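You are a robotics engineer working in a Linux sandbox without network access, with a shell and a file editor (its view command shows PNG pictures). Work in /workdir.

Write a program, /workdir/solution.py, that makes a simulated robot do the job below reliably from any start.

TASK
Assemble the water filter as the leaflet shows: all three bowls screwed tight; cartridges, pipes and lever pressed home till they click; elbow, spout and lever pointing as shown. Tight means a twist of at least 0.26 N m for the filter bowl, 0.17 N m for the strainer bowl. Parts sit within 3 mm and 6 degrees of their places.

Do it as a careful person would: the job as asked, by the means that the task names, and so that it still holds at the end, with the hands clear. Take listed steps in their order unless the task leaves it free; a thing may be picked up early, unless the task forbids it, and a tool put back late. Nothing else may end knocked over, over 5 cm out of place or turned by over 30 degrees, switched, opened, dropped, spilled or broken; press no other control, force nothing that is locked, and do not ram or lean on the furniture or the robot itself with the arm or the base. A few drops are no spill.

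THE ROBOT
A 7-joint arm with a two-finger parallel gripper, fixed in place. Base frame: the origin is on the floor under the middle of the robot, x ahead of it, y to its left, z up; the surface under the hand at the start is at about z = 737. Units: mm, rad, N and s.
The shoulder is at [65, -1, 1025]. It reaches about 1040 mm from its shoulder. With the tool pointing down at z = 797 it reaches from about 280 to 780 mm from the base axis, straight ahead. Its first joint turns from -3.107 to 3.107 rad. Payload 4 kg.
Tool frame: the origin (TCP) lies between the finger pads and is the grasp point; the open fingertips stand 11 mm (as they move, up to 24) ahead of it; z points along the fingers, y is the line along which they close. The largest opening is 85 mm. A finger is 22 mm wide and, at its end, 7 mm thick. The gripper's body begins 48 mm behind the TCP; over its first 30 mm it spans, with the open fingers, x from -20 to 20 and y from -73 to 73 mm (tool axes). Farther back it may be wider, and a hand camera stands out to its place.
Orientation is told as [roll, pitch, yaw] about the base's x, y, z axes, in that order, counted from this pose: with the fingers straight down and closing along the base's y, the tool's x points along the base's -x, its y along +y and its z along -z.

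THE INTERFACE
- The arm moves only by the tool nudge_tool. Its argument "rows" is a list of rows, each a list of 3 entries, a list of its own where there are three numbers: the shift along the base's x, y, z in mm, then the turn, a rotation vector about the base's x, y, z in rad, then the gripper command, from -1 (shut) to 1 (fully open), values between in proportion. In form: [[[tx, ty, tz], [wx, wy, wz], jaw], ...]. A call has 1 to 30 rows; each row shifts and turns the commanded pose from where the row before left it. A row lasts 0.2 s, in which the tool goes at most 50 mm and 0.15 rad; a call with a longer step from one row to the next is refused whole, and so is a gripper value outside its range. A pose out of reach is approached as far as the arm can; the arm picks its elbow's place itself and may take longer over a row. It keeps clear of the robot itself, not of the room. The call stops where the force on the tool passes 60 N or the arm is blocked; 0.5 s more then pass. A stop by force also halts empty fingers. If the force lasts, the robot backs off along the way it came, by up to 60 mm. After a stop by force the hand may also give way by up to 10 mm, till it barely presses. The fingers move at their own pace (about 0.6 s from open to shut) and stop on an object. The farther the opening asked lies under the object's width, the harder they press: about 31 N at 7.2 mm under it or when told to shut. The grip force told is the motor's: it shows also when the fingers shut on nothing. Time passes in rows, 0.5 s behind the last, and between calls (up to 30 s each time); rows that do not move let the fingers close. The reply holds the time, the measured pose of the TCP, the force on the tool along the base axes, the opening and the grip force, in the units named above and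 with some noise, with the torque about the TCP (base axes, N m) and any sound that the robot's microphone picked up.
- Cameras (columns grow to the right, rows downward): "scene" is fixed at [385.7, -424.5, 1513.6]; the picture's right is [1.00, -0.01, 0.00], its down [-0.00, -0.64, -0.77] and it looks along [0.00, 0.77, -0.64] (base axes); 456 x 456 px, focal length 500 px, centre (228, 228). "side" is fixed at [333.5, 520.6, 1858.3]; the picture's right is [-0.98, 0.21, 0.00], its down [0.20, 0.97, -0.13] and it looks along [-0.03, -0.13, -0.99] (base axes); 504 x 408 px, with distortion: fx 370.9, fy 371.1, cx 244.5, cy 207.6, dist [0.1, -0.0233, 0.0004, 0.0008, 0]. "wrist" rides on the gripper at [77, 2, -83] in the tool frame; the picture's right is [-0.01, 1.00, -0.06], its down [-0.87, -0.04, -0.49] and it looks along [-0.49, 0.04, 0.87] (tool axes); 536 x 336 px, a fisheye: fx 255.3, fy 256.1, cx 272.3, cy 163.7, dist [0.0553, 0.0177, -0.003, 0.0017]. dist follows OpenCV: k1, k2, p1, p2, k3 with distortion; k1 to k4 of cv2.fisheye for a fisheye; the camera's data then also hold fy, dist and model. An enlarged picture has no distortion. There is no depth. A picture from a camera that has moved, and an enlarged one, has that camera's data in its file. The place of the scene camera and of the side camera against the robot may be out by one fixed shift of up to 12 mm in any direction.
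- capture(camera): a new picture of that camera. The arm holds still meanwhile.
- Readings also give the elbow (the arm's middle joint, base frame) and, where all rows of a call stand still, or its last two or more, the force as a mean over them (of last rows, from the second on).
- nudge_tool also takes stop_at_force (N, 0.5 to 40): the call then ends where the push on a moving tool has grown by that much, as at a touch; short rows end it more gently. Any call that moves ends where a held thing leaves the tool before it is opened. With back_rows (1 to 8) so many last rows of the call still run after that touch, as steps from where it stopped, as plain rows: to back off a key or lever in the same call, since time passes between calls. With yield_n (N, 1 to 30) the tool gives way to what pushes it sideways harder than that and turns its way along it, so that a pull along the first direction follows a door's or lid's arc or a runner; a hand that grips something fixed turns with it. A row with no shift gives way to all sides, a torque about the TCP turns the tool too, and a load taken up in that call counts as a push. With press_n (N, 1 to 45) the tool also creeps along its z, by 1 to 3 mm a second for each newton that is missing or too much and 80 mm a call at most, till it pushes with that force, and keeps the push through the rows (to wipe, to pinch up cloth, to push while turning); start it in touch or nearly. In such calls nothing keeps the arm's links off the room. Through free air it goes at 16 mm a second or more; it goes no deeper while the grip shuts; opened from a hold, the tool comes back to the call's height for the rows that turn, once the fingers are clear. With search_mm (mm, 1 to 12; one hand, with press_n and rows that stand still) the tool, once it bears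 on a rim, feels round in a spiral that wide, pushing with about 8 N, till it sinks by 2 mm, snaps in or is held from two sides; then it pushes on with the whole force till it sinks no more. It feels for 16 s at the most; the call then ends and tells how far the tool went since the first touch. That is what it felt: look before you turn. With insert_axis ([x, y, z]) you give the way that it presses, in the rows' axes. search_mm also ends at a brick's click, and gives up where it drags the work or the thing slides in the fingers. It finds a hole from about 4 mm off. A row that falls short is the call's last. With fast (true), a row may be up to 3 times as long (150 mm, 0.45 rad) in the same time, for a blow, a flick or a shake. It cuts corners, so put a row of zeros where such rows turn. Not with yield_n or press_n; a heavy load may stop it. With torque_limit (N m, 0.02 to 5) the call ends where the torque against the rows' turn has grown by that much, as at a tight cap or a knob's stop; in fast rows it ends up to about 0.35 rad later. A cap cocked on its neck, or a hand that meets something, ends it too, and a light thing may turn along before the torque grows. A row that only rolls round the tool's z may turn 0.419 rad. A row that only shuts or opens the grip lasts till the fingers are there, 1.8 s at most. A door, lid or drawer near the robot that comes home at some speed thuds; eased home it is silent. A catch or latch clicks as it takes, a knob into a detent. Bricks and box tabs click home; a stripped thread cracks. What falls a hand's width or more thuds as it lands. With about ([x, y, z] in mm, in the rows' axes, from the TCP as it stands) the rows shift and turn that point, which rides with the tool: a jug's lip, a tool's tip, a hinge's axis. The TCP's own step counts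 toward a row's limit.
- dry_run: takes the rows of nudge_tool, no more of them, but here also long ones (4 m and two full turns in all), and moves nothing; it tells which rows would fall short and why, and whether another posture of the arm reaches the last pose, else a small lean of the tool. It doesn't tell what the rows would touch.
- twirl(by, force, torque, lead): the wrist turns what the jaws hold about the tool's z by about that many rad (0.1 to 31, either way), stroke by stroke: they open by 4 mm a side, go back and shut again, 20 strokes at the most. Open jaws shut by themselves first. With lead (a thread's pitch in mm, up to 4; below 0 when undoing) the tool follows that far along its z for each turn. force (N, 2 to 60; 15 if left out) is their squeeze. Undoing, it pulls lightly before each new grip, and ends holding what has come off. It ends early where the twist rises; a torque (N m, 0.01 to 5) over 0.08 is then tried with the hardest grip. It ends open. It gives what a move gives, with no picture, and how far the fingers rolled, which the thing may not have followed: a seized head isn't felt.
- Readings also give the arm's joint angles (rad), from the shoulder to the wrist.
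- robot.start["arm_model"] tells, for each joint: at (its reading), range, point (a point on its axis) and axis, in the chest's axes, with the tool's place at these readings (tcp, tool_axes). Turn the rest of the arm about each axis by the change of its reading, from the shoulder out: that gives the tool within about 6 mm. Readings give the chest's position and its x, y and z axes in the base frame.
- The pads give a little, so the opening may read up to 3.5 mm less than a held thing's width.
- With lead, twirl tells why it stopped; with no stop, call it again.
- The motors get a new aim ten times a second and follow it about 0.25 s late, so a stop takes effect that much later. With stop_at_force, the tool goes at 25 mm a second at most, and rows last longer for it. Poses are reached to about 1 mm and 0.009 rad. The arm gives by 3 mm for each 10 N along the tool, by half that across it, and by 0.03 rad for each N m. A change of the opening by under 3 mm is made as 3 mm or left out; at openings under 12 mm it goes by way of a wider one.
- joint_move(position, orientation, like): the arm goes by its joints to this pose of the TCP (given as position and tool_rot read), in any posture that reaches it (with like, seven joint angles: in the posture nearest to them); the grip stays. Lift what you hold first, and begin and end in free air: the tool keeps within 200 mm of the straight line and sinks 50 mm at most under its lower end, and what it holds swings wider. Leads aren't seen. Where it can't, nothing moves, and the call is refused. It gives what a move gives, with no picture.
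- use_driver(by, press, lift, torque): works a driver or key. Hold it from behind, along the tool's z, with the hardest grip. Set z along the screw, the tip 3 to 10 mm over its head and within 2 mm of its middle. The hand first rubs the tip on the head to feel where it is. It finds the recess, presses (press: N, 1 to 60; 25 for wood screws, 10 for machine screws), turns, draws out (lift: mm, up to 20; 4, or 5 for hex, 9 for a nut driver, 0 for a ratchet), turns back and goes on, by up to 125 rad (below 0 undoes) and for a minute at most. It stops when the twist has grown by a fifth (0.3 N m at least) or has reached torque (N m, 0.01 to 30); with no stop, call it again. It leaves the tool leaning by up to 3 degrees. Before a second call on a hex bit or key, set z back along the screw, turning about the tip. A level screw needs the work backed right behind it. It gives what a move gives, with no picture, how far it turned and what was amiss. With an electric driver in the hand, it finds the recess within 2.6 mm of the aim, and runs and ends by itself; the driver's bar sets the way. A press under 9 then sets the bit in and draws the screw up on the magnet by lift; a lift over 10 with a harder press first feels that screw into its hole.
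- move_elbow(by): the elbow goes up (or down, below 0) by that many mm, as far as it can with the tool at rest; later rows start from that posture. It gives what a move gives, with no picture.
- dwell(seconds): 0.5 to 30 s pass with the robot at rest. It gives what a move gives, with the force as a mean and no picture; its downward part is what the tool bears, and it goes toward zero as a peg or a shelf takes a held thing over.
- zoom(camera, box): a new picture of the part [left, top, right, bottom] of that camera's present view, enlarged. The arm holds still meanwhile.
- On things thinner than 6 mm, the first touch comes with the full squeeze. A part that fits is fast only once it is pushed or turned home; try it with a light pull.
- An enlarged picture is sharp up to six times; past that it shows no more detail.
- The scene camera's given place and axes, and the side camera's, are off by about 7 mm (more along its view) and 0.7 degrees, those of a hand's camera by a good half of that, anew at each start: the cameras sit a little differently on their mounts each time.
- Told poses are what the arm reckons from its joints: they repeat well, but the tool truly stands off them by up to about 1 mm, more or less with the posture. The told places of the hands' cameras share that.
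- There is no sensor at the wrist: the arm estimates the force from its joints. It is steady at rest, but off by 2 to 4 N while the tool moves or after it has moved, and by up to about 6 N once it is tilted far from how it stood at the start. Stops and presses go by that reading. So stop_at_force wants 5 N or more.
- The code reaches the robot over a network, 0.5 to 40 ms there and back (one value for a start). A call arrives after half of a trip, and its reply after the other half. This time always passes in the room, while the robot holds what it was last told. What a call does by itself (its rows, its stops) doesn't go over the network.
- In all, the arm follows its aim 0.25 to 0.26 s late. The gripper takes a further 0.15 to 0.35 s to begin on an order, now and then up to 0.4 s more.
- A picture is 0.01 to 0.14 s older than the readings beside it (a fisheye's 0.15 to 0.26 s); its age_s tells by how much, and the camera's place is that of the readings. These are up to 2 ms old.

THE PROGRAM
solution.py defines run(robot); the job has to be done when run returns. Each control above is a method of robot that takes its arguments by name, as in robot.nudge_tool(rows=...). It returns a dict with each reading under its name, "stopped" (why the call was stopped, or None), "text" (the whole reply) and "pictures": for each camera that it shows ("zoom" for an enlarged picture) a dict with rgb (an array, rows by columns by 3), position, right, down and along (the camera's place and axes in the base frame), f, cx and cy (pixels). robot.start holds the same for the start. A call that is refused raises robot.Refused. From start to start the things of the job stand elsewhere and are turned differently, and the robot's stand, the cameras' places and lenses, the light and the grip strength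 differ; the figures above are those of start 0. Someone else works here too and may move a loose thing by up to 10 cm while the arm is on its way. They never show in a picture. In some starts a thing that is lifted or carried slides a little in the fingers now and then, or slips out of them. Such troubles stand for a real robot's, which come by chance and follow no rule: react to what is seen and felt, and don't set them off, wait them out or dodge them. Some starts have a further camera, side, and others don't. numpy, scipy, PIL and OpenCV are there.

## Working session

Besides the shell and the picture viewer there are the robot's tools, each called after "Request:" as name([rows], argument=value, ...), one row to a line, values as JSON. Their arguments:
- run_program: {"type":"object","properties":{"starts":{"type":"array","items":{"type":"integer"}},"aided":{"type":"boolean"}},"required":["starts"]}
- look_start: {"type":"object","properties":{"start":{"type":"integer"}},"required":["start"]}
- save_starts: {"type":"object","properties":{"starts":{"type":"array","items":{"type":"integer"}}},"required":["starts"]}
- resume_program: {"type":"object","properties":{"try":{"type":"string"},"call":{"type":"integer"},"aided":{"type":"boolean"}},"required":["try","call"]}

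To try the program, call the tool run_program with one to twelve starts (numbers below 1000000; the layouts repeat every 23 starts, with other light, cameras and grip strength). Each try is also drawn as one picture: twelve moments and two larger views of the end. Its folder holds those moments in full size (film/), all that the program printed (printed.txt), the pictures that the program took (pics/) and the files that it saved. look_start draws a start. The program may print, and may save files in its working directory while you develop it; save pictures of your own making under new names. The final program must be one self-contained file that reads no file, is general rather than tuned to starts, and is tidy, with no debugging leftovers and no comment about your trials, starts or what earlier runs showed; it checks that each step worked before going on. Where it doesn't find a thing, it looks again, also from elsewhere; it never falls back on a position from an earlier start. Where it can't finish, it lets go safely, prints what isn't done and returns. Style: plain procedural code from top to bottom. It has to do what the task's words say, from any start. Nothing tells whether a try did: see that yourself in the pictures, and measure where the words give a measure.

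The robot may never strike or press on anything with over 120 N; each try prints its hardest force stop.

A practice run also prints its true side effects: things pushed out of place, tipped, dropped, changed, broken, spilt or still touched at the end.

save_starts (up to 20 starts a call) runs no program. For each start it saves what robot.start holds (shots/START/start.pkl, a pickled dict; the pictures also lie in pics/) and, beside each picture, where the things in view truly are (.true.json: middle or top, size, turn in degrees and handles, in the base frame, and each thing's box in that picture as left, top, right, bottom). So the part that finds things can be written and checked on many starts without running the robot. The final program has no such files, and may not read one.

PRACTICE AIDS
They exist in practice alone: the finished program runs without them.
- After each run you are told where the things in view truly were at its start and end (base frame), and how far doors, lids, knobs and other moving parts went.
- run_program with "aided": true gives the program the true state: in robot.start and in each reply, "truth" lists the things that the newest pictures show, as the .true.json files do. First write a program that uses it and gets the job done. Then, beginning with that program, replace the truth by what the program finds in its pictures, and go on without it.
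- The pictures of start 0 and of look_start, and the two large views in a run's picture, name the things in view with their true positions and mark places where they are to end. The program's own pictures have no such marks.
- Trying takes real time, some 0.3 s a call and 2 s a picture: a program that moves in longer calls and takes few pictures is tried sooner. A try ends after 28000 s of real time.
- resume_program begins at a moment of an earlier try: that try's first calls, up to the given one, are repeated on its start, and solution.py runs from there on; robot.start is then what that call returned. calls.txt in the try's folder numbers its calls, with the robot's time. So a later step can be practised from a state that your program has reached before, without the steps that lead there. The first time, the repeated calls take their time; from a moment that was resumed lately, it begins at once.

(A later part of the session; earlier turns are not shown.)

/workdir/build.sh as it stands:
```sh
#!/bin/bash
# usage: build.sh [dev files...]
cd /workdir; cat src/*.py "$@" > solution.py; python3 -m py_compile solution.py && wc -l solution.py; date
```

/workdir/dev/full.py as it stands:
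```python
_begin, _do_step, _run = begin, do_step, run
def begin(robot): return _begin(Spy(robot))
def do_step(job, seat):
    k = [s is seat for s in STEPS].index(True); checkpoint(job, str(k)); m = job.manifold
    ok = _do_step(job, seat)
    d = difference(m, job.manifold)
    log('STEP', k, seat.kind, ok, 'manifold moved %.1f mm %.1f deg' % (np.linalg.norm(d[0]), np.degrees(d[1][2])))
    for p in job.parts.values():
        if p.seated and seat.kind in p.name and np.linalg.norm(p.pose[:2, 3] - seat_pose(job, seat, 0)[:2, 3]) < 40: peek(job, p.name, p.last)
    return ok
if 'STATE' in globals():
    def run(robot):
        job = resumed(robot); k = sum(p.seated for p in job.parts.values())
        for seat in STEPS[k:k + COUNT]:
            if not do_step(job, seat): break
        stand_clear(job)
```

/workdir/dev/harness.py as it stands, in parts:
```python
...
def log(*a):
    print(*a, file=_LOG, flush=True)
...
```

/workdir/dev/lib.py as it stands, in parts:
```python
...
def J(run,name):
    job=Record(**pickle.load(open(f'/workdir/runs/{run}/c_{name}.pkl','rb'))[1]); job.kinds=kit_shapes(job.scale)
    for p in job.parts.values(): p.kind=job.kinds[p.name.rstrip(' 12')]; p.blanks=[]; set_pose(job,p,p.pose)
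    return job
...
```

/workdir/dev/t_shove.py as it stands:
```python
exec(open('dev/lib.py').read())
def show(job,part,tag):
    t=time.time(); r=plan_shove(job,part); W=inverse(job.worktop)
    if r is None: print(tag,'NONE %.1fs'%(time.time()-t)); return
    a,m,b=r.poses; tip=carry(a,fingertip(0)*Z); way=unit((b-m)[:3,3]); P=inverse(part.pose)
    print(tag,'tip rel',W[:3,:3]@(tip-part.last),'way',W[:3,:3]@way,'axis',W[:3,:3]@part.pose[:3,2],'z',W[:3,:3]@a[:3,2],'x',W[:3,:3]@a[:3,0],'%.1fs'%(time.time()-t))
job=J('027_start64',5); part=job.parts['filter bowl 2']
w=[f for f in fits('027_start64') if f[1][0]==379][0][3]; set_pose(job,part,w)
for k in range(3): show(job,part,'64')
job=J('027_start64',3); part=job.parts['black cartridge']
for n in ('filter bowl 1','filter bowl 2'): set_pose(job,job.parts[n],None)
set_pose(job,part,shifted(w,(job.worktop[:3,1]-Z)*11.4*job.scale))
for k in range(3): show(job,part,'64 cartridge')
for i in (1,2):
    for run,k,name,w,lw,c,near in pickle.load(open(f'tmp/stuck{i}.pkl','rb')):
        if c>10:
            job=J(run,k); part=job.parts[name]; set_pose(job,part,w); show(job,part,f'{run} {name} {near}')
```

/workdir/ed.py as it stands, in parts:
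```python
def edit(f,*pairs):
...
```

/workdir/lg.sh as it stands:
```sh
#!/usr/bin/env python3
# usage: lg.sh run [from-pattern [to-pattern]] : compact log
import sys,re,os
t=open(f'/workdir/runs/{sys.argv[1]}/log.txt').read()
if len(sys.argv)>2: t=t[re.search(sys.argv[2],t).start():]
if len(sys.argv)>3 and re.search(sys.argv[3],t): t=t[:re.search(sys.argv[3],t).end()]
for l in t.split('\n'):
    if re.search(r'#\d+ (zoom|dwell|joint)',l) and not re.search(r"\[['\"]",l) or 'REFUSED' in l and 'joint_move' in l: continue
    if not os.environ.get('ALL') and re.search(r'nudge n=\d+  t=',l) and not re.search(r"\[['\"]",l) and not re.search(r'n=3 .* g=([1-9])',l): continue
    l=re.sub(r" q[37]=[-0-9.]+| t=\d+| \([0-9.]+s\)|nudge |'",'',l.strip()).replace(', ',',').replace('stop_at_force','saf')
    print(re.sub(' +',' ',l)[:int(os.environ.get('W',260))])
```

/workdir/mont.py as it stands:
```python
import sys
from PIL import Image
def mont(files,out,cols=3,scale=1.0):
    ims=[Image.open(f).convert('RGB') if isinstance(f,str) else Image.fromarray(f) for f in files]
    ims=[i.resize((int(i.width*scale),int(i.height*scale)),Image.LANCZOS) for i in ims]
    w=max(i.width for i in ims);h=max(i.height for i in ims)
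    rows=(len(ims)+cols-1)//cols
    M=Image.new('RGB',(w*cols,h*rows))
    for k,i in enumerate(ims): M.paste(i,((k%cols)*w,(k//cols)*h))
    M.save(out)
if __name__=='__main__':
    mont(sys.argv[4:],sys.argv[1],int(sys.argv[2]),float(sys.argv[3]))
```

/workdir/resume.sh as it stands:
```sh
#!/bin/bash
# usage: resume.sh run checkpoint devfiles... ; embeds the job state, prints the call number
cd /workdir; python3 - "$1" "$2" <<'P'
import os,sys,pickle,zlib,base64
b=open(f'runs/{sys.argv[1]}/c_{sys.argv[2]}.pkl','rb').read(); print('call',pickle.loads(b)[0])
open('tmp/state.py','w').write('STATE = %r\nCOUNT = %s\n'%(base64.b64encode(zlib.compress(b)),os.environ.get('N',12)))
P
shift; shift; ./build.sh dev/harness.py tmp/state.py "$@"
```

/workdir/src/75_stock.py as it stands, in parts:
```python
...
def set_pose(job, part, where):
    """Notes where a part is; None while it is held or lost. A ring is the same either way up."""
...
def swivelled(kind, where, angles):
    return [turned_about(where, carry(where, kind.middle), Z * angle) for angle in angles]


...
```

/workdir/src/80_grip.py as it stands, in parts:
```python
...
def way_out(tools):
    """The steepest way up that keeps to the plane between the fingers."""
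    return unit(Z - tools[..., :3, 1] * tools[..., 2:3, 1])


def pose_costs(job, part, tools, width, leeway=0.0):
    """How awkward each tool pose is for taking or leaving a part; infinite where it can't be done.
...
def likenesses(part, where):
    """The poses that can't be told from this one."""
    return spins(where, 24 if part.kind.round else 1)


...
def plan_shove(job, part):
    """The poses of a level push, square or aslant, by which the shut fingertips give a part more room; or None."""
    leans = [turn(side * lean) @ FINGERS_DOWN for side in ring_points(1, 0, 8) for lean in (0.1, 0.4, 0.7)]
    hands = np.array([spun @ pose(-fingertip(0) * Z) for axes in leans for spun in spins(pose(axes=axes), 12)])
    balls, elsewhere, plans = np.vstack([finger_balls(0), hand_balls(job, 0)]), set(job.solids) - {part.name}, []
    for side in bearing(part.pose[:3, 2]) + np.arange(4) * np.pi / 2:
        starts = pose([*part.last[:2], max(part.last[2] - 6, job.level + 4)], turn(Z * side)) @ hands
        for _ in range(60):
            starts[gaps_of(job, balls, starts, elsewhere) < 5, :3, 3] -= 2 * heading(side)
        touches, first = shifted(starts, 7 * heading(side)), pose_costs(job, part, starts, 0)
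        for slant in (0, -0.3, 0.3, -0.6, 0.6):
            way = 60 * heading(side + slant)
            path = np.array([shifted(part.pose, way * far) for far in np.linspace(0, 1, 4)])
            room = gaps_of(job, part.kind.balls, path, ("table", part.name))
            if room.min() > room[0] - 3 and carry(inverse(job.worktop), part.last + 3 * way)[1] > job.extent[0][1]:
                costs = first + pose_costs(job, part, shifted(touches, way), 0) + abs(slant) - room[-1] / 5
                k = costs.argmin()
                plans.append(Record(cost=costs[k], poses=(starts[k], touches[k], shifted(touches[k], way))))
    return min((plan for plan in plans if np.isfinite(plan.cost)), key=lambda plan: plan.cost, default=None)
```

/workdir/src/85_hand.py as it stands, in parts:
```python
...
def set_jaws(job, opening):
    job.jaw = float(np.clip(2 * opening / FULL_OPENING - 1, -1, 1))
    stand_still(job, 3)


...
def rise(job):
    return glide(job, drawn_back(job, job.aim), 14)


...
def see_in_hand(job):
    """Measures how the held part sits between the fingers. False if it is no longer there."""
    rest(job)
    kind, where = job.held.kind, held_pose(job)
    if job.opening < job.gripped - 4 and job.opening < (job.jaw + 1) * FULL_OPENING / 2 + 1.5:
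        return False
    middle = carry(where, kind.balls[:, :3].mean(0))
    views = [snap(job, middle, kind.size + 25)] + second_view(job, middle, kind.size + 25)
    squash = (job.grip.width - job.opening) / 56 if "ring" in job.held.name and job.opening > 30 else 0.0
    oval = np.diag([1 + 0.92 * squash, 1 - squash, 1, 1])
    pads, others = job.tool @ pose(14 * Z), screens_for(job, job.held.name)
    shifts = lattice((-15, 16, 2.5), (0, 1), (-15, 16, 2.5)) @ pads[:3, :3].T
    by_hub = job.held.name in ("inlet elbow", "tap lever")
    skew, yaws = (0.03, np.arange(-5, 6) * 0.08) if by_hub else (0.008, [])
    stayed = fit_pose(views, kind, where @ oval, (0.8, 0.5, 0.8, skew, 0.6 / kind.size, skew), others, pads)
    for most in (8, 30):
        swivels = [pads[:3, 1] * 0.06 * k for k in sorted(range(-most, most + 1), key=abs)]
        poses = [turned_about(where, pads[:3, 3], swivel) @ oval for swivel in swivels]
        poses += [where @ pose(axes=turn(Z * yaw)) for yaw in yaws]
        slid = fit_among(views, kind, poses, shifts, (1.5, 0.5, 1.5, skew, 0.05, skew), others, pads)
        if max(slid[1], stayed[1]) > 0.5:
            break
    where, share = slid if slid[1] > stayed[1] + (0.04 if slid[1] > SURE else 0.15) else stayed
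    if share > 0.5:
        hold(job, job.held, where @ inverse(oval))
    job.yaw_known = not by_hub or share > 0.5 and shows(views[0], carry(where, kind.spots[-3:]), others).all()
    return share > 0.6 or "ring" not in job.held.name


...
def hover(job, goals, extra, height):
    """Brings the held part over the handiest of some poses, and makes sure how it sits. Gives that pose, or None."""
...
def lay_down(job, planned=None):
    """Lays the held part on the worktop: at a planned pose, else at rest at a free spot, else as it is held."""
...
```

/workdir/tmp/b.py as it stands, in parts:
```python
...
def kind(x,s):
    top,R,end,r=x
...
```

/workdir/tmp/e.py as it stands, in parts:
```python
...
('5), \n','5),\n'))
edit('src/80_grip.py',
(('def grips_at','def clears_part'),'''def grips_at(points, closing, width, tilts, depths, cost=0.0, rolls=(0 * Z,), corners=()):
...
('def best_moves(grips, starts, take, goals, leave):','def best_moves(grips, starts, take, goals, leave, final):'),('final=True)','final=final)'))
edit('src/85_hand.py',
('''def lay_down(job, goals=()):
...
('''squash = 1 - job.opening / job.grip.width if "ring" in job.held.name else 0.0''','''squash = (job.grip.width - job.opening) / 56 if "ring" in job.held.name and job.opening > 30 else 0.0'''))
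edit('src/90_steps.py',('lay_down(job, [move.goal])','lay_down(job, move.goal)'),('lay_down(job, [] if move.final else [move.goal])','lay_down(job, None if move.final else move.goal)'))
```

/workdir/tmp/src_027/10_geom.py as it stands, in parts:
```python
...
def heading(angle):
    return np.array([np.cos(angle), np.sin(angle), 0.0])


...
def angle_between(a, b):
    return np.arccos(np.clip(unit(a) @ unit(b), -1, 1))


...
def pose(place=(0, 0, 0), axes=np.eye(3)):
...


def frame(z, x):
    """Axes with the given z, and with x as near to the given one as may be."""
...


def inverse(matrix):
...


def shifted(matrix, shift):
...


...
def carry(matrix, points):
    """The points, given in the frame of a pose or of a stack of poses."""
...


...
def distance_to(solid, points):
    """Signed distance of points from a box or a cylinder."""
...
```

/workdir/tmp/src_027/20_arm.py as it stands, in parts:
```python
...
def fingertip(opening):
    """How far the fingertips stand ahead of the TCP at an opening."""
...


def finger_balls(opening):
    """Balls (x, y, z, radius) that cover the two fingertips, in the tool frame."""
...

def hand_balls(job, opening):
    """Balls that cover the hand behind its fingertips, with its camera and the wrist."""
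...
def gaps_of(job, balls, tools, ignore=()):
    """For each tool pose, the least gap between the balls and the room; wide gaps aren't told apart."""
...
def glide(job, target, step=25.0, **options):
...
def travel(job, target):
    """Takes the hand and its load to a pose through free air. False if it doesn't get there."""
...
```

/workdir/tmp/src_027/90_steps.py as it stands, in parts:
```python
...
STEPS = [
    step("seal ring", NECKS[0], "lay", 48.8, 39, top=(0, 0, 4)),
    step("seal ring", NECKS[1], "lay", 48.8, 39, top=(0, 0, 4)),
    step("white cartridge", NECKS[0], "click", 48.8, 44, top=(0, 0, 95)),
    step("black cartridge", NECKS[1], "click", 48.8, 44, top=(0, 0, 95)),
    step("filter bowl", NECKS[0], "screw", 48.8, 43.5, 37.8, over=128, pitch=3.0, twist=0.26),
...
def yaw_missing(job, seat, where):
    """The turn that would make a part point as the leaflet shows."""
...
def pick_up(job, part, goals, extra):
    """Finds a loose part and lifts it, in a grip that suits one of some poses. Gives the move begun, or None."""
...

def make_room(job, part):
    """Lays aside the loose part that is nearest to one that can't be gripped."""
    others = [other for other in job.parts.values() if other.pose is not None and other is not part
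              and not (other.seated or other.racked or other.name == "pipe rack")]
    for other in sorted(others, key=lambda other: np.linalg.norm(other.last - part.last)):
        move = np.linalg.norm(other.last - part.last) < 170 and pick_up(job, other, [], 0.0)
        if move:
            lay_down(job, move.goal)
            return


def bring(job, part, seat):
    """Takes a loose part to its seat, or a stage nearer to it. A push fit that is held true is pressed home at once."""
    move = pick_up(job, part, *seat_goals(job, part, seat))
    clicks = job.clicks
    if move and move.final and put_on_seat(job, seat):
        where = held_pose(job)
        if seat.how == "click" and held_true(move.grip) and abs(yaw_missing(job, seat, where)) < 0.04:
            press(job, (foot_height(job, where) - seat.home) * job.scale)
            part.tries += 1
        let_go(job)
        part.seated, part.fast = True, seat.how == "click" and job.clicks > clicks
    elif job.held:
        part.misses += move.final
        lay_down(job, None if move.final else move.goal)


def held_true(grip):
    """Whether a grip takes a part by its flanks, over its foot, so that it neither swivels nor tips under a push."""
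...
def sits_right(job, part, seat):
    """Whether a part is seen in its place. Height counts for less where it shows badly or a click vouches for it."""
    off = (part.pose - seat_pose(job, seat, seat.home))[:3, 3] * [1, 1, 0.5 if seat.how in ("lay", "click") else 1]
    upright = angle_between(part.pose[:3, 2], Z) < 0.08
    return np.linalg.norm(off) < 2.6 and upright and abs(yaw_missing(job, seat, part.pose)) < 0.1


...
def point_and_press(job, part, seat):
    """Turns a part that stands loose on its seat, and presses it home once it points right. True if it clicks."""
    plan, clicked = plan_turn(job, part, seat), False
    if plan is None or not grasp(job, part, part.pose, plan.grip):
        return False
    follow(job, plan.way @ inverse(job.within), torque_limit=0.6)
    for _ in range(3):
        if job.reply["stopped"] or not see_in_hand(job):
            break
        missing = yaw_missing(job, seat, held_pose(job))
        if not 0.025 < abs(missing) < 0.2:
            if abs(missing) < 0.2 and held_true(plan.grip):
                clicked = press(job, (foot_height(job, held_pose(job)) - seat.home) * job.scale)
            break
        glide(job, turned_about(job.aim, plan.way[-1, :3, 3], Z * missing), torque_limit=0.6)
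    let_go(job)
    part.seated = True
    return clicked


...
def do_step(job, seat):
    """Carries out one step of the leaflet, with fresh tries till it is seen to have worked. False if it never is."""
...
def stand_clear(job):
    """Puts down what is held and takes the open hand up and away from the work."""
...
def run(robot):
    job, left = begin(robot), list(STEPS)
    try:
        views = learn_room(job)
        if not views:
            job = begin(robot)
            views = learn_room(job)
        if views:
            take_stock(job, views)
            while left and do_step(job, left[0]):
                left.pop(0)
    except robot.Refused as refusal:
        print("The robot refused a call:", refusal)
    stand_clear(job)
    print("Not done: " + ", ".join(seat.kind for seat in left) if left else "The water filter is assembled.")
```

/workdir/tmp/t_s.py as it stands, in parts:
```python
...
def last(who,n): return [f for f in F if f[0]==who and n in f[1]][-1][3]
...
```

```bash
cd /workdir && python - <<'EOF'
exec(open('ed.py').read())
edit('src/80_grip.py',
('''    balls, elsewhere, plans = np.vstack([finger_balls(0), hand_balls(job, 0)]), set(job.solids) - {part.name}, []
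''','''    elsewhere, plans = set(job.solids) - {part.name}, []
'''),
('''            starts[gaps_of(job, balls, starts, elsewhere) < 5, :3, 3] -= 2 * heading(side)
        touches, first = shifted(starts, 7 * heading(side)), pose_costs(job, part, starts, 0)
''','''            starts[gaps_of(job, finger_balls(0), starts, elsewhere) < 5, :3, 3] -= 2 * heading(side)
        touches = shifted(starts, 7 * heading(side))
        first = np.where(gaps_of(job, hand_balls(job, 0), touches) > 3, pose_costs(job, part, starts, 0), np.inf)
'''))
EOF
cat >> dev/t_shove.py <<'EOF'
            print('    at',carry(inverse(job.worktop),part.last),'r %.0f'%np.hypot(*part.last[:2]),'leaflet x,y',carry(job.screens[1].into,part.last),job.screens[1].half,'axis',job.worktop[:3,:3].T@w[:3,2])
EOF
OMP_NUM_THREADS=1 python dev/t_shove.py | tail -20
```

```text
64 cartridge tip rel [-63.83   4.66  -6.  ] way [ 0.78 -0.62  0.  ] axis [ 1.   -0.07 -0.01] z [ 0.05  0.64 -0.76] x [-0.06 -0.76 -0.64] 1.2s
64 cartridge tip rel [-63.83   4.66  -6.  ] way [ 0.78 -0.62  0.  ] axis [ 1.   -0.07 -0.01] z [ 0.05  0.64 -0.76] x [-0.06 -0.76 -0.64] 1.3s
027_start59 inlet elbow leaflet NONE 2.8s
    at [220.98 155.62  19.06] r 857 leaflet x,y [229.15 -27.89  17.56] [208.06  94.76   1.5 ] axis [-0.1   0.15 -0.98]
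027_start62 filter bowl 1 filter bowl 2 NONE 1.9s
    at [-358.76  180.67   28.17] r 688 leaflet x,y [-303.28  -30.56   26.67] [210.59  95.91   1.5 ] axis [-0.99  0.11  0.  ]
025_start34 tap lever pipe rack NONE 1.3s
    at [372.49 147.39  12.41] r 882 leaflet x,y [373.32 -28.43  10.91] [216.65  98.67   1.5 ] axis [-0.57 -0.82  0.  ]
025_start35 filter bowl 2 wall tip rel [-70.    -0.31  -6.  ] way [ 0.83 -0.56  0.  ] axis [1. 0. 0.] z [-0.    0.64 -0.76] x [ 0.   -0.76 -0.64] 1.4s
    at [-335.08  251.71   25.76] r 840 leaflet x,y [-349.08   75.17   24.26] [196.19  89.36   1.5 ] axis [1. 0. 0.]
027_start60 black cartridge next leaflets tip rel [ 14.54 -60.27  -6.  ] way [0.36 0.93 0.  ] axis [-0.23  0.97  0.  ] z [-0.33  0.2  -0.92] x [ 0.89 -0.24 -0.38] 1.2s
    at [-593.81  185.84   15.45] r 832 leaflet x,y [-593.56   30.13   13.95] [201.75  91.89   1.5 ] axis [-0.23  0.97  0.  ]
027_start62 strainer bowl leaflet NONE 1.9s
    at [189.15 221.86  19.33] r 816 leaflet x,y [244.93   6.51  17.83] [210.59  95.91   1.5 ] axis [0.53 0.85 0.  ]
025_start36 strainer bowl wall NONE 1.2s
    at [406.55 265.24  17.96] r 1051 leaflet x,y [414.98  77.32  16.46] [207.56  94.53   1.5 ] axis [ 0.96 -0.28  0.  ]
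025_start34 tap lever pipe rack NONE 1.7s
    at [329.94 141.94  16.69] r 851 leaflet x,y [330.78 -34.    15.19] [216.65  98.67   1.5 ] axis [0. 0. 1.]
027_start59 filter bowl 2 wall NONE 1.1s
    at [-290.54  252.59   26.12] r 836 leaflet x,y [-282.85   66.52   24.62] [208.06  94.76   1.5 ] axis [ 1.   -0.09  0.  ]
```

```bash
cd /workdir && python - <<'EOF'
exec(open('ed.py').read())
edit('src/90_steps.py',
(('def make_room','def bring'),'''def make_room(job, part):
    """Lays aside the loose part that is nearest to one that can't be gripped, or else pushes that one into the open."""
    others = [other for other in job.parts.values() if other.pose is not None and other is not part
              and not (other.seated or other.racked or other.name == "pipe rack")]
    for other in sorted(others, key=lambda other: np.linalg.norm(other.last - part.last)):
        move = np.linalg.norm(other.last - part.last) < 170 and pick_up(job, other, [], 0.0)
        if move:
            lay_down(job, move.goal)
            return
    shove = not part.racked and plan_shove(job, part)
    if shove:
        start, touch, end = shove.poses
        set_jaws(job, 0.0)
        if travel(job, shifted(start, 60 * way_out(start))):
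            if all(glide(job, tool, 10, stop_at_force=9) for tool in (start, touch, end)):
                glide(job, shifted(end, (start - touch)[:3, 3]), stop_at_force=9)
            set_pose(job, part, shifted(part.pose, (end - touch)[:3, 3]))
            rise(job)


'''),
('''        if seat.how == "click" and held_true(move.grip) and abs(yaw_missing(job, seat, where)) < 0.04:
''','''        if seat.how == "click" and held_true(move.grip) and job.yaw_seen and abs(yaw_missing(job, seat, where)) < 0.04:
'''),
('''            if abs(missing) < 0.2 and held_true(plan.grip):
''','''            if abs(missing) < 0.2 and job.yaw_seen and held_true(plan.grip):
'''),
('''    upright = angle_between(part.pose[:3, 2], Z) < 0.08
    return np.linalg.norm(off) < 2.6 and upright and abs(yaw_missing(job, seat, part.pose)) < 0.1
''','''    return np.linalg.norm(off) < 2.6 and angle_between(part.pose[:3, 2], Z) < 0.08
'''),
('''    print("Not done: " + ", ".join(seat.kind for seat in left) if left else "The water filter is assembled.")
''','''    faults = [seat.kind + " (clicked home askew)" for seat in STEPS[:len(STEPS) - len(left)]
              if seat.yaws and abs(yaw_missing(job, seat, job.parts[seat.kind].pose)) > 0.1]
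    faults += [seat.kind for seat in left]
    print("Not done: " + ", ".join(faults) if faults else "The water filter is assembled.")
'''))
edit('src/85_hand.py',('job.yaw_known','job.yaw_seen'))
EOF
tail -25 src/90_steps.py; grep -n "clicks" src/*.py
```

```text
    """Puts down what is held and takes the open hand up and away from the work."""
    if job.held:
        lay_down(job)
    glide(job, shifted(job.aim, Z * max(job.level + 260 - job.tool[2, 3], 1)), stop_at_force=12)
    set_jaws(job, FULL_OPENING)


def run(robot):
    job, left = begin(robot), list(STEPS)
    try:
        views = learn_room(job)
        if not views:
            job = begin(robot)
            views = learn_room(job)
        if views:
            take_stock(job, views)
            while left and do_step(job, left[0]):
                left.pop(0)
    except robot.Refused as refusal:
        print("The robot refused a call:", refusal)
    stand_clear(job)
    faults = [seat.kind + " (clicked home askew)" for seat in STEPS[:len(STEPS) - len(left)]
              if seat.yaws and abs(yaw_missing(job, seat, job.parts[seat.kind].pose)) > 0.1]
    faults += [seat.kind for seat in left]
    print("Not done: " + ", ".join(faults) if faults else "The water filter is assembled.")
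src/20_arm.py:134:    job.clicks += sum(line.startswith("heard") and "snap" in line for line in reply["text"].splitlines())
src/30_camera.py:89:                 corrections={"wrist": np.eye(4), "scene": np.eye(4)}, jaw=1.0, clicks=0, held=None,
src/90_steps.py:59:    """Pushes down on what should go that deep, harder and harder up to 50 N. True if it clicks.
src/90_steps.py:65:    start, before, inward, unloaded = job.aim, job.clicks, -unit(job.tool[:3, 3] * [1, 1, 0]), job.force[2]
src/90_steps.py:72:        if job.clicks > before or start[2, 3] - job.tool[2, 3] > depth + 3.5:
src/90_steps.py:75:    return job.clicks > before
src/90_steps.py:180:    clicks = job.clicks
src/90_steps.py:187:        part.seated, part.fast = True, seat.how == "click" and job.clicks > clicks
src/90_steps.py:245:    """Turns a part that stands loose on its seat, and presses it home once it points right. True if it clicks."""
src/90_steps.py:265:    """Pushes a part home with the fingertips: shut for a push fit, astride the neck for a ring. True if it clicks."""
```

```bash
cd /workdir && cat > dev/lost.py <<'EOF'
_resumed = resumed
def resumed(robot):
    job = _resumed(robot); p = job.parts['filter bowl 2']
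    set_pose(job, p, None); p.strayed, p.last = True, np.array([*job.tool[:2, 3], job.level])
    return job
EOF
N=1 ./resume.sh 027_start64 5 dev/full.py dev/lost.py
```

```text
call 338
2332 solution.py
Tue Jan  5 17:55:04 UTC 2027
```

Request:
resume_program(try="027_start64", call=358)

```text
start 64: the program ran to its end; ended at 1096 s after 185 calls; force stops 0; side effects: wf bowl on the floor; picture: runs/028_start64/film.png
truly, at the start (base frame, mm): filter manifold middle [423.0, 221.0, 762.0], turned -35.0 degrees; seal ring middle [116.0, 381.0, 754.0], turned -45.0 degrees; seal ring middle [182.0, 315.0, 754.0], turned -45.0 degrees; strainer gauze middle [774.0, -66.0, 758.0], turned 110.0 degrees; white cartridge middle [166.0, 450.0, 753.0], turned -21.0 degrees; black cartridge middle [307.0, 446.0, 753.0], turned 69.0 degrees; filter bowl middle [331.0, 588.0, 763.0], turned -8.0 degrees; filter bowl middle [194.0, 560.0, 763.0], turned -3.0 degrees; strainer bowl middle [624.0, -28.0, 755.0], turned -159.0 degrees; link pipe middle [769.0, 83.0, 771.0], turned 141.0 degrees; inlet elbow middle [659.0, -117.0, 743.0], turned 37.0 degrees; curved spout middle [840.0, 105.0, 815.0], turned -39.0 degrees; tap lever middle [443.0, 75.0, 747.0], turned -143.0 degrees; leaflet middle [563.0, 370.0, 865.0], turned -42.0 degrees; seal rest middle [149.0, 348.0, 745.0], turned -45.0 degrees
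truly, at the end (base frame, mm): filter manifold middle [423.0, 221.0, 762.0], turned -35.0 degrees; seal ring middle [425.0, 245.0, 770.0], turned -64.0 degrees; seal ring middle [490.0, 200.0, 770.0], turned -49.0 degrees; strainer gauze middle [774.0, -66.0, 758.0], turned 110.0 degrees; white cartridge middle [425.0, 245.0, 814.0], turned 115.0 degrees; black cartridge middle [489.0, 200.0, 814.0], turned -49.0 degrees; filter bowl middle [425.0, 245.0, 824.0], turned 65.0 degrees; filter bowl middle [443.0, -6.0, 23.0], turned 46.0 degrees; strainer bowl middle [624.0, -28.0, 755.0], turned -159.0 degrees; link pipe middle [769.0, 83.0, 771.0], turned 141.0 degrees; inlet elbow middle [659.0, -117.0, 743.0], turned 37.0 degrees; curved spout middle [840.0, 105.0, 815.0], turned -39.0 degrees; tap lever middle [443.0, 75.0, 747.0], turned -143.0 degrees; leaflet middle [563.0, 370.0, 865.0], turned -42.0 degrees; seal rest middle [148.0, 347.0, 745.0], turned -45.0 degrees
```

```bash
cd /workdir && ALL=1 W=200 ./lg.sh 028_start64 2>/dev/null | head -60
```

```text
== checkpoint 5 339 real 684
fit fit_near v[363,367,370] q=0.71 d=[ 1. -2.7 1.1] rot=[0.01,0.0,0.2]
fit fit_any_way v[363,367,370] q=0.86 d=[ 0.3 -0.6 1.6] rot=[0.01,0.0,-0.0]
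fit fit_any_way v[363,367,370] q=0.86 d=[0.1 0.6 0. ] rot=[0.03,0.0,-0.0]
fit fit_any_way v[363,367,370] q=0.86 d=[0.3 0.6 1.6] rot=[0.02,-0.0,-0.0]
fit fit_any_way v[363,367,370] q=0.86 d=[1.4 0.6 1.6] rot=[0.0,-0.01,-0.0]
fit fit_any_way v[363,367,370] q=0.86 d=[-1.2 0.6 0.3] rot=[0.0,0.04,-0.0]
fit fit_any_way v[363,367,370] q=0.86 d=[ 0.1 -0.6 1.3] rot=[-0.02,0.0,-0.0]
fit fit_near v[363,367,370] q=0.86 d=[-0. 0. 0.] rot=[0.0,0.0,-0.0]
> inspect filter bowl 2 False @370
fit fit_near v[373,377,381] q=0.33 d=[-2.5 9.6 0.2] rot=[-0.0,0.0,0.0]
fit fit_near v[373,377,381] q=0.35 d=[ 3.4 8.9 -0.2] rot=[-0.0,0.0,0.11]
fit fit_any_way v[373,377,381] q=0.86 d=[ 0.2 -0.2 3.1] rot=[-0.0,-0.01,-0.0]
fit fit_any_way v[373,377,381] q=0.86 d=[-0.6 -0.4 2.8] rot=[-0.02,-0.02,-0.0]
fit fit_any_way v[373,377,381] q=0.77 d=[-1.6 0.7 1.5] rot=[-0.01,-0.0,-0.0]
fit fit_any_way v[373,377,381] q=0.86 d=[-0.9 -0.2 2.8] rot=[-0.0,-0.02,-0.0]
fit fit_any_way v[373,377,381] q=0.78 d=[-2. 1. 0.5] rot=[0.01,0.03,-0.0]
fit fit_any_way v[373,377,381] q=0.86 d=[0.4 0.9 0.8] rot=[-0.01,-0.0,-0.0]
fit fit_near v[373,377,381] q=0.86 d=[ 0. -0. 0.1] rot=[0.0,0.0,-0.0]
> inspect filter bowl 2 False @381
fit fit_near v[399,402,405] q=0.69 d=[2. 5. 1.2] rot=[-0.01,-0.0,-0.2]
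fit fit_any_way v[399,402,405] q=0.87 d=[ 0. -1.4 1.5] rot=[-0.0,0.0,-0.0]
fit fit_any_way v[399,402,405] q=0.87 d=[ 0. -0.1 1.5] rot=[0.01,-0.01,-0.0]
fit fit_any_way v[399,402,405] q=0.87 d=[ 0. -0.7 0.2] rot=[-0.04,-0.0,-0.0]
fit fit_any_way v[399,402,405] q=0.87 d=[1. 1.2 1.5] rot=[0.01,0.0,-0.0]
fit fit_any_way v[399,402,405] q=0.87 d=[ 0. -0.4 0.5] rot=[-0.01,0.0,-0.0]
fit fit_any_way v[399,402,405] q=0.87 d=[ 0. -1.4 1.5] rot=[-0.01,0.03,-0.0]
fit fit_near v[399,402,405] q=0.87 d=[ 0. -0. 0.] rot=[-0.0,-0.0,-0.0]
> inspect filter bowl 2 False @405
fit fit_near v[408,412,415] q=0.38 d=[9.1 0.2 0.1] rot=[-0.0,0.0,-0.2]
fit fit_near v[408,412,415] q=0.38 d=[3.2 3.3 0.1] rot=[-0.0,0.0,0.01]
fit fit_any_way v[408,412,415] q=0.85 d=[-0.3 1.1 1.3] rot=[0.0,0.03,-0.0]
fit fit_any_way v[408,412,415] q=0.85 d=[-0.3 1.2 -2.5] rot=[0.02,0.04,-0.0]
fit fit_any_way v[408,412,415] q=0.85 d=[-0.3 1.1 0.1] rot=[0.03,0.03,-0.0]
fit fit_any_way v[408,412,415] q=0.86 d=[ 0.9 -0.1 0.1] rot=[-0.03,-0.01,-0.0]
fit fit_any_way v[408,412,415] q=0.85 d=[-1.6 1.1 0. ] rot=[0.03,0.05,-0.0]
fit fit_any_way v[408,412,415] q=0.85 d=[0.9 1.2 0.1] rot=[0.02,-0.02,-0.0]
fit fit_near v[408,412,415] q=0.86 d=[ 0. -0. 0.] rot=[0.0,-0.0,-0.01]
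> inspect filter bowl 2 False @415
fit fit_near v[419,423,426] q=0.34 d=[ 0. 2.9 -0.1] rot=[-0.0,0.0,0.2]
fit fit_near v[419,423,426] q=0.37 d=[ 5.9 6.7 -0.1] rot=[0.01,-0.0,0.11]
fit fit_any_way v[419,423,426] q=0.87 d=[ 0.6 -0.4 0.6] rot=[-0.01,0.01,-0.0]
fit fit_any_way v[419,423,426] q=0.87 d=[ 1.8 -1.4 -1.9] rot=[-0.02,-0.01,-0.0]
fit fit_any_way v[419,423,426] q=0.86 d=[ 0.6 -0.4 0.9] rot=[-0.01,0.01,-0.0]
fit fit_any_way v[419,423,426] q=0.87 d=[ 0.5 -0.4 -2. ] rot=[0.02,-0.02,-0.0]
fit fit_any_way v[419,423,426] q=0.86 d=[ 0.5 -0.4 0.9] rot=[-0.01,0.0,-0.0]
fit fit_any_way v[419,423,426] q=0.86 d=[ 0.6 -0.4 0.6] rot=[-0.03,0.03,-0.0]
fit fit_near v[419,423,426] q=0.87 d=[ 0. -0. 0.] rot=[-0.0,-0.0,-0.0]
> inspect filter bowl 2 False @426
fit fit_near v[429,432,435] q=0.43 d=[-0.1 0.4 0.1] rot=[-0.0,0.0,0.1]
fit fit_near v[429,432,435] q=0.39 d=[ 0.3 -0.2 -0.2] rot=[-0.0,-0.0,0.0]
fit fit_any_way v[429,432,435] q=0.81 d=[-0.2 -1.1 -2.7] rot=[-0.03,0.01,-0.0]
fit fit_any_way v[429,432,435] q=0.58 d=[ 0.4 -0.3 1.1] rot=[-0.01,-0.03,0.0]
fit fit_any_way v[429,432,435] q=0.60 d=[0.7 0. 1.5] rot=[-0.02,-0.0,0.01]
fit fit_any_way v[429,432,435] q=0.59 d=[1.1 0. 0.1] rot=[-0.01,-0.02,0.0]
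fit fit_any_way v[429,432,435] q=0.60 d=[1.2 0.2 0.4] rot=[-0.01,-0.02,0.01]
fit fit_any_way v[429,432,435] q=0.59 d=[ 0.4 1.1 -0.7] rot=[-0.02,-0.02,0.01]
fit fit_near v[429,432,435] q=0.81 d=[-0.4 -1.3 -0.2] rot=[-0.03,0.01,-0.01]
> inspect filter bowl 2 False @435
> locate filter bowl 2 False @435
```

View /workdir/runs/028_start64/film.png

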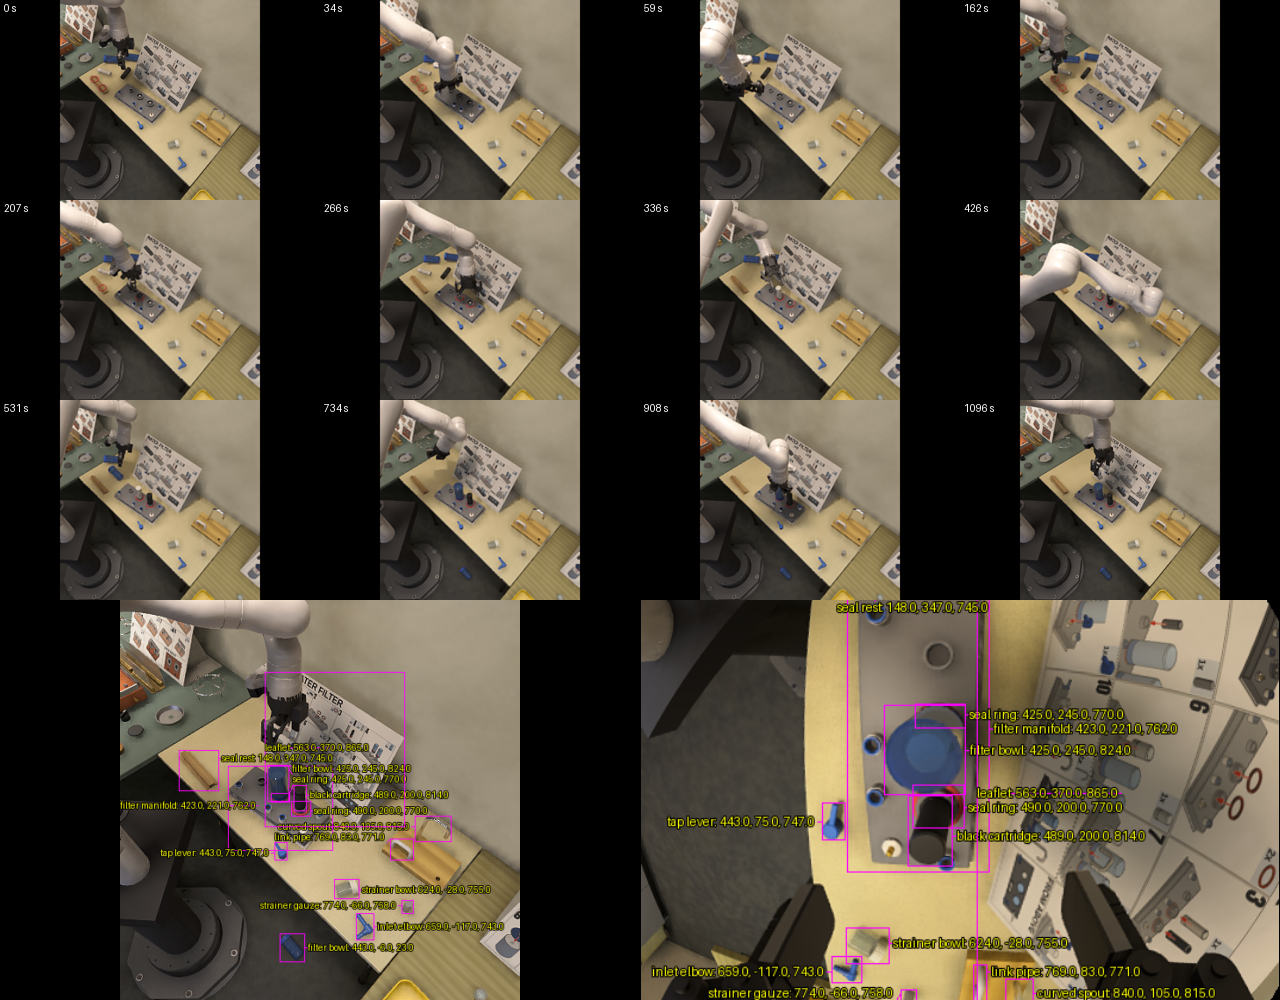

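```bash
cd /workdir && cat > dev/wall.py <<'EOF'
def stage(job, part):
    move = pick_up(job, part, [], 0.0)
    r = part.kind.radius; back = job.extent[1][1]; x = job.extent[0][0] + 80
    lie = job.worktop @ pose((x, back - 110, 0)) @ part.kind.rests[0]
    lies = [l for w in swivelled(part.kind, lie, (0, np.pi)) for l in likenesses(part, w)]
    lay_down(job, hover(job, lies, 0.0, 25))
    set_jaws(job, 30)
    axes = job.worktop[:3, :3] @ frame([0, 0.7, -0.7], [0, 0.7, 0.7])
    at = lambda y: pose(carry(job.worktop, (x, y, r + 2)), axes) @ pose(-fingertip(30) * Z)
    travel(job, shifted(at(back - 110 - r - 25), 60 * Z)); glide(job, at(back - 110 - r - 25), stop_at_force=9)
    glide(job, at(back - 2 * r - 3), 5, stop_at_force=6); glide(job, at(back - 2 * r - 25), 5); rise(job)
    set_pose(job, part, shifted(lie, job.worktop[:3, 1] * (110 - r))); log('STAGED')
def run(robot):
    job = resumed(robot); k = sum(p.seated for p in job.parts.values())
    for seat in STEPS[k:k + COUNT]:
        stage(job, next(p for p in job.parts.values() if seat.kind in p.name and not p.seated))
        if not do_step(job, seat): break
    stand_clear(job)
EOF
cat > /tmp/q.py <<'EOF'
exec(open('dev/lib.py').read())
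for d in sorted(glob.glob('runs/027*')):
    job=J(os.path.basename(d),3); p=carry(job.worktop,(job.extent[0][0]+80,job.extent[1][1]-80,10))
    print(d,'r %.0f'%np.hypot(*p[:2]),sorted((round(min(float(distance_to(s,p)) for s in ss)),n) for n,ss in job.solids.items() if ss and n not in('table','wall'))[:2])
EOF
python /tmp/q.py
```

```text
runs/027_start58 r 803 [(11, 'filter bowl 2'), (139, 'filter bowl 1')]
runs/027_start59 r 806 [(58, 'filter bowl 2'), (147, 'filter bowl 1')]
runs/027_start60 r 752 [(59, 'filter bowl 1'), (84, 'black cartridge')]
runs/027_start61 r 754 [(-2, 'filter bowl 1'), (107, 'filter bowl 2')]
runs/027_start62 r 765 [(-6, 'filter bowl 1'), (100, 'filter bowl 2')]
runs/027_start63 r 776 [(6, 'filter bowl 2'), (151, 'filter bowl 1')]
runs/027_start64 r 698 [(14, 'filter bowl 1'), (74, 'filter bowl 2')]
runs/027_start65 r 796 [(14, 'filter bowl 1'), (60, 'filter bowl 2')]
runs/027_start66 r 860 [(51, 'filter bowl 1'), (163, 'black cartridge')]
runs/027_start67 r 763 [(25, 'black cartridge'), (76, 'filter bowl 1')]
runs/027_start68 r 806 [(47, 'filter bowl 2'), (144, 'filter bowl 1')]
runs/027_start70 r 777 [(95, 'filter bowl 2'), (127, 'filter bowl 1')]
```

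```bash
cd /workdir && N=3 ./resume.sh 027_start70 3 dev/full.py dev/wall.py; grep -n "checkpoint 3" runs/027_start70/log.txt
```

```text
call 177
2345 solution.py
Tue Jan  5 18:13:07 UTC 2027
231:== checkpoint 3 177 real 1156
```

Request:
resume_program(try="027_start70", call=177)

```text
start 70: the program ran to its end; ended at 1289 s after 420 calls; force stops 0; side effects: none; picture: runs/029_start70/film.png
truly, at the start (base frame, mm): filter manifold middle [365.0, 326.0, 759.0], turned -39.0 degrees; seal ring middle [54.0, 495.0, 747.0], turned -48.0 degrees; seal ring middle [112.0, 430.0, 747.0], turned -48.0 degrees; strainer gauze middle [327.0, 185.0, 754.0], turned 39.0 degrees; white cartridge middle [189.0, 707.0, 748.0], turned -125.0 degrees; black cartridge middle [180.0, 505.0, 748.0], turned 42.0 degrees; filter bowl middle [122.0, 588.0, 760.0], turned 53.0 degrees; filter bowl middle [299.0, 669.0, 760.0], turned -122.0 degrees; strainer bowl middle [504.0, 75.0, 751.0], turned 100.0 degrees; link pipe middle [600.0, 189.0, 769.0], turned 134.0 degrees; inlet elbow middle [730.0, 323.0, 738.0], turned -107.0 degrees; curved spout middle [679.0, 203.0, 816.0], turned -46.0 degrees; tap lever middle [567.0, 27.0, 742.0], turned 79.0 degrees; leaflet middle [495.0, 474.0, 855.0], turned -40.0 degrees; seal rest middle [83.0, 463.0, 738.0], turned -48.0 degrees
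truly, at the end (base frame, mm): filter manifold middle [360.0, 305.0, 759.0], turned -39.0 degrees; seal ring middle [365.0, 330.0, 768.0], turned -41.0 degrees; seal ring middle [430.0, 276.0, 768.0], turned -42.0 degrees; strainer gauze middle [327.0, 185.0, 754.0], turned 39.0 degrees; white cartridge middle [365.0, 330.0, 815.0], turned -69.0 degrees; black cartridge middle [430.0, 276.0, 815.0], turned -119.0 degrees; filter bowl middle [365.0, 330.0, 826.0], turned 42.0 degrees; filter bowl middle [430.0, 276.0, 826.0], turned 45.0 degrees; strainer bowl middle [504.0, 75.0, 751.0], turned 100.0 degrees; link pipe middle [600.0, 189.0, 769.0], turned 134.0 degrees; inlet elbow middle [730.0, 323.0, 738.0], turned -107.0 degrees; curved spout middle [679.0, 203.0, 816.0], turned -46.0 degrees; tap lever middle [567.0, 27.0, 742.0], turned 79.0 degrees; leaflet middle [495.0, 474.0, 855.0], turned -40.0 degrees; pipe rack middle [658.0, 173.0, 743.0], turned -46.0 degrees; seal rest middle [83.0, 463.0, 738.0], turned -48.0 degrees
```

```bash
cd /workdir && python dev/story.py 029 | sed -E 's/T\([^)]*\) ?//g' | cut -c1-300
```

```text
== 029_start70
3 ok @209  p1.9 lay i P0.4 put pressT E32.5/0
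4 ok @322  p1.5 lay P2.5 put E45.1/0 screwT E38.1/0
5 ok @439 MOVED22 p2.1 lay P1.4 refindF put! lay P0.2 refindT put E45.1/0 screwT E38.0/0
```

```bash
cd /workdir && W=200 ./lg.sh 029_start70 'checkpoint 5' 'STEP 5' 2>/dev/null | head -70; W=200 ./lg.sh 027_start70 'checkpoint 5' 'STEP 5' 2>/dev/null | head -24
```

```text
checkpoint 5 439 real 1121
fit recheck filter bowl 2 v[442] q=0.29 d=[ 1.4 -0.5 0. ] rot=[-0.0,-0.0,-0.01]
fit fit_near v[445,448,451] q=0.77 d=[-0.5 -0.4 -0.1] rot=[-0.0,-0.0,0.0]
fit fit_near v[445,448,451] q=0.62 d=[-2.8 1.9 -0.1] rot=[0.01,0.01,-0.01]
fit fit_any_way v[445,448,451] q=0.77 d=[-0.5 1. -0.4] rot=[-0.01,-0.01,-0.01]
fit fit_any_way v[445,448,451] q=0.77 d=[ 0.8 -0.4 1.5] rot=[-0.01,-0.01,0.02]
fit fit_any_way v[445,448,451] q=0.65 d=[-0.7 -0.1 1. ] rot=[0.02,0.02,-0.02]
fit fit_any_way v[445,448,451] q=0.63 d=[-0.3 0.1 -0.1] rot=[-0.02,-0.02,0.01]
fit fit_any_way v[445,448,451] q=0.77 d=[-0.5 1. -0.4] rot=[0.04,0.04,-0.03]
fit fit_any_way v[445,448,451] q=0.64 d=[-0.2 0.1 0.2] rot=[-0.03,-0.03,-0.02]
fit fit_near v[445,448,451] q=0.77 d=[-0. 0. -0.] rot=[0.0,0.0,-0.0]
fit fit_near v[445,448,451] q=0.63 d=[-2.4 2.2 -0.1] rot=[0.01,0.01,-0.0]
> plan_moves filter bowl 2 [(1.4,tilt 75 w 55,True)] @451
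fit reach_for v[455] q=0.85 d=[ 0.1 0.3 -0. ] rot=[0.0,0.0,0.0]
#456 n=6 {saf: 9} p=[239.3,738.7,762.2] F=[-0.5,0.8,-0.5] M=[0.05,0.0,0.08] w=77.2 g=0.0 
#457 n=3 p=[239.4,738.7,762.5] F=[-0.44,0.96,-0.71] M=[0.04,0.0,0.05] w=54.8 g=64.9 
#458 n=7 {saf: 12} p=[228.7,727.3,820.9] F=[-1.0,0.7,-2.9] M=[-0.01,0.07,-0.18] w=54.8 g=64.3 
fit see_in_hand v[463,464] q=0.86 d=[-0. -0.3 -0.3] rot=[-0.0,-0.0,-0.0]
fit see_in_hand v[463,464] q=0.86 d=[-0.1 -0.3 -0.4] rot=[-0.01,-0.0,-0.0]
fit track_manifold v[465,466] q=0.00 d=[0. 0. 0.] rot=[0.0,0.0,0.0]
> track_manifold False @466
fit track_manifold v[471] q=0.18 d=[ 9.6 2.6 -0. ] rot=[0.0,-0.0,-0.0]
> track_manifold False @471
fit refind_manifold v[471] q=0.35 d=[ -5.7 -21.9 0. ] rot=[-0.0,0.0,0.79]
fit track_manifold v[474] q=0.24 d=[-8.4 -9.6 0. ] rot=[-0.0,0.0,0.04]
> track_manifold False @474
fit track_manifold v[477] q=0.23 d=[-3.4 -9. -0. ] rot=[-0.0,0.0,-0.06]
> track_manifold False @477
fit refind_manifold v[477] q=0.31 d=[62.8 93.3 0. ] rot=[-0.0,-0.0,0.79]
fit track_manifold v[480] q=0.22 d=[-5.9 -9.4 0. ] rot=[-0.0,0.0,0.07]
> track_manifold False @480
> refind_manifold False @480
> put_on_seat False foot [-17.2 -37.5 175.7] @480
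> hover None @480
fit see_in_hand v[485,486] q=0.85 d=[-0. -0.1 -0.2] rot=[0.0,0.0,-0.0]
fit see_in_hand v[485,486] q=0.85 d=[ 0. -0.2 -0.4] rot=[0.0,0.0,-0.0]
#487 n=2 {saf: 8} p=[189.3,631.0,768.0] F=[0.3,2.4,-0.8] M=[-0.36,0.2,0.04] w=54.8 g=64.4 
#488 n=5 {saf: 7} p=[188.5,631.4,762.6] F=[-0.1,1.7,0.1] M=[-0.26,0.15,0.11] w=54.8 g=65.2 
> lay_down None @490
fit recheck filter bowl 2 v[493] q=0.36 d=[ 0.4 -1. -0. ] rot=[0.0,-0.0,0.03]
fit fit_near v[496,499,502] q=0.85 d=[ 1.4 -0.3 -0.3] rot=[-0.0,-0.0,0.0]
fit fit_near v[496,499,502] q=0.71 d=[ 4.7 -0.5 -0.3] rot=[-0.0,-0.02,-0.0]
> plan_moves filter bowl 2 [(0.2,tilt 45 w 55,True)] @502
fit reach_for v[506] q=0.85 d=[ 0. 0. -0.] rot=[-0.0,0.0,0.0]
#507 n=5 {saf: 9} p=[220.4,620.1,762.0] F=[-1.1,3.1,1.4] M=[-0.05,0.07,-0.54] w=77.5 g=0.0 
#508 n=3 p=[220.4,620.2,762.3] F=[-0.86,3.23,2.06] M=[-0.12,0.09,-0.59] w=54.5 g=65.7 
#509 n=6 {saf: 12} p=[220.8,620.5,821.9] F=[-1.5,1.7,-0.6] M=[-0.17,-0.2,-0.41] w=54.5 g=65.7 
fit see_in_hand v[514,515] q=0.83 d=[-0.1 -0.5 -0. ] rot=[0.0,-0.0,-0.0]
fit see_in_hand v[514,515] q=0.83 d=[-0. -0.5 -0. ] rot=[0.0,-0.0,-0.0]
fit track_manifold v[516,517] q=0.29 d=[-8.9 -9.4 0. ] rot=[-0.0,-0.0,-0.03]
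> track_manifold False @517
fit track_manifold v[522] q=0.29 d=[-3.4 -9.3 0. ] rot=[0.0,-0.0,-0.07]
> track_manifold False @522
fit refind_manifold v[522] q=0.53 d=[ -5.5 -21.7 0. ] rot=[-0.0,-0.0,0.8]
fit track_manifold v[525] q=0.67 d=[-0.5 -0.1 0. ] rot=[-0.0,-0.0,-0.0]
> refind_manifold True @525
fit see_in_hand v[530,531] q=0.82 d=[-0.1 0.2 0.2] rot=[0.0,-0.0,-0.0]
fit see_in_hand v[530,531] q=0.83 d=[-0.1 0.3 0.3] rot=[0.0,-0.0,-0.0]
fit track_manifold v[532,533] q=0.78 d=[ 0. -0.1 -0. ] rot=[-0.0,-0.0,-0.0]
#534 n=2 {saf: 9} p=[431.5,272.1,929.0] F=[0.5,-0.3,-2.3] M=[0.12,0.27,0.1] w=54.5 g=66.1 
#535 n=7 {saf: 9} p=[431.0,273.1,849.7] F=[-1.9,2.2,-2.5] M=[-0.22,0.05,-0.06] w=54.5 g=65.6 
fit see_in_hand v[537,538] q=0.86 d=[-0.2 -0. 0.1] rot=[0.0,-0.0,-0.0]
fit see_in_hand v[537,538] q=0.86 d=[-0.2 -0. 0.1] rot=[0.0,0.0,-0.0]
#539 n=1 {saf: 9} p=[431.3,272.9,842.8] F=[-1.9,1.0,-2.0] M=[-0.06,0.09,-0.13] w=54.5 g=66.4 
#540 n=9 {saf: 7} p=[431.3,272.7,835.4] F=[-0.4,-0.6,0.6] M=[0.32,0.37,-0.17] w=54.5 g=65.8 
> put_on_seat True foot [-0.4 0. 44.7] @540
fit track_manifold v[551] q=0.76 d=[ 0.1 0.2 -0. ] rot=[-0.0,0.0,0.0]
fit examine v[546,549,550] q=0.87 d=[-0.1 0.2 0.4] rot=[0.0,-0.0,-0.0]
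> examine filter bowl 2 True off [-0.1 0.3] foot 45.1 tilt 0.3 yaw -30.0 @551
> clear_sweep filter bowl 2 5.34 @551
checkpoint 5 300 real 1633
fit fit_near v[306,309] q=0.82 d=[0.5 0.3 0.2] rot=[-0.01,0.0,0.0]
fit fit_near v[306,309] q=0.70 d=[ 2.4 3.2 -0.2] rot=[0.01,-0.01,0.0]
> plan_moves filter bowl 2 [(0.9,tilt 75 w 55,True)] @309
fit reach_for v[313] q=0.83 d=[ 0. 0. -0.] rot=[0.0,-0.0,-0.01]
#314 n=5 {saf: 9} p=[281.6,639.7,762.3] F=[-1.2,1.1,1.3] M=[-0.18,-0.08,-0.11] w=77.5 g=0.0 
#315 n=3 p=[280.4,639.5,763.7] F=[-1.47,0.72,2.33] M=[-0.16,-0.02,-0.12] w=54.8 g=64.9 
#316 n=6 {saf: 12} p=[267.2,648.3,820.7] F=[-0.7,1.1,-1.1] M=[-0.08,-0.04,-0.04] w=54.8 g=64.1 
fit see_in_hand v[322,323] q=0.84 d=[-0.1 -0.4 -0. ] rot=[-0.0,-0.0,-0.0]
fit see_in_hand v[322,323] q=0.85 d=[-0.2 -0.4 -0.1] rot=[-0.01,-0.01,-0.0]
fit track_manifold v[324,325] q=0.00 d=[0. 0. 0.] rot=[0.0,0.0,0.0]
> track_manifold False @325
fit track_manifold v[330] q=0.25 d=[ 0.1 -0.3 0. ] rot=[-0.0,-0.0,-0.0]
> track_manifold False @330
fit refind_manifold v[330] q=0.30 d=[87.4 62.9 0. ] rot=[-0.0,0.0,0.36]
fit track_manifold v[333] q=0.39 d=[ 0.2 -0. 0. ] rot=[0.0,-0.0,0.0]
> track_manifold False @333
fit track_manifold v[336] q=0.31 d=[-0. -0.6 0. ] rot=[-0.0,-0.0,0.0]
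> track_manifold False @336
fit refind_manifold v[336] q=0.28 d=[-26.9 -53.7 -0. ] rot=[0.0,0.0,0.96]
fit track_manifold v[339] q=0.46 d=[-0.3 0.1 -0. ] rot=[-0.0,0.0,0.0]
> refind_manifold True @339
fit see_in_hand v[344,345] q=0.86 d=[ 0.1 -0. -0.3] rot=[-0.0,-0.0,0.0]
fit see_in_hand v[344,345] q=0.87 d=[ 0. 0. -0.3] rot=[-0.0,-0.0,-0.0]
```

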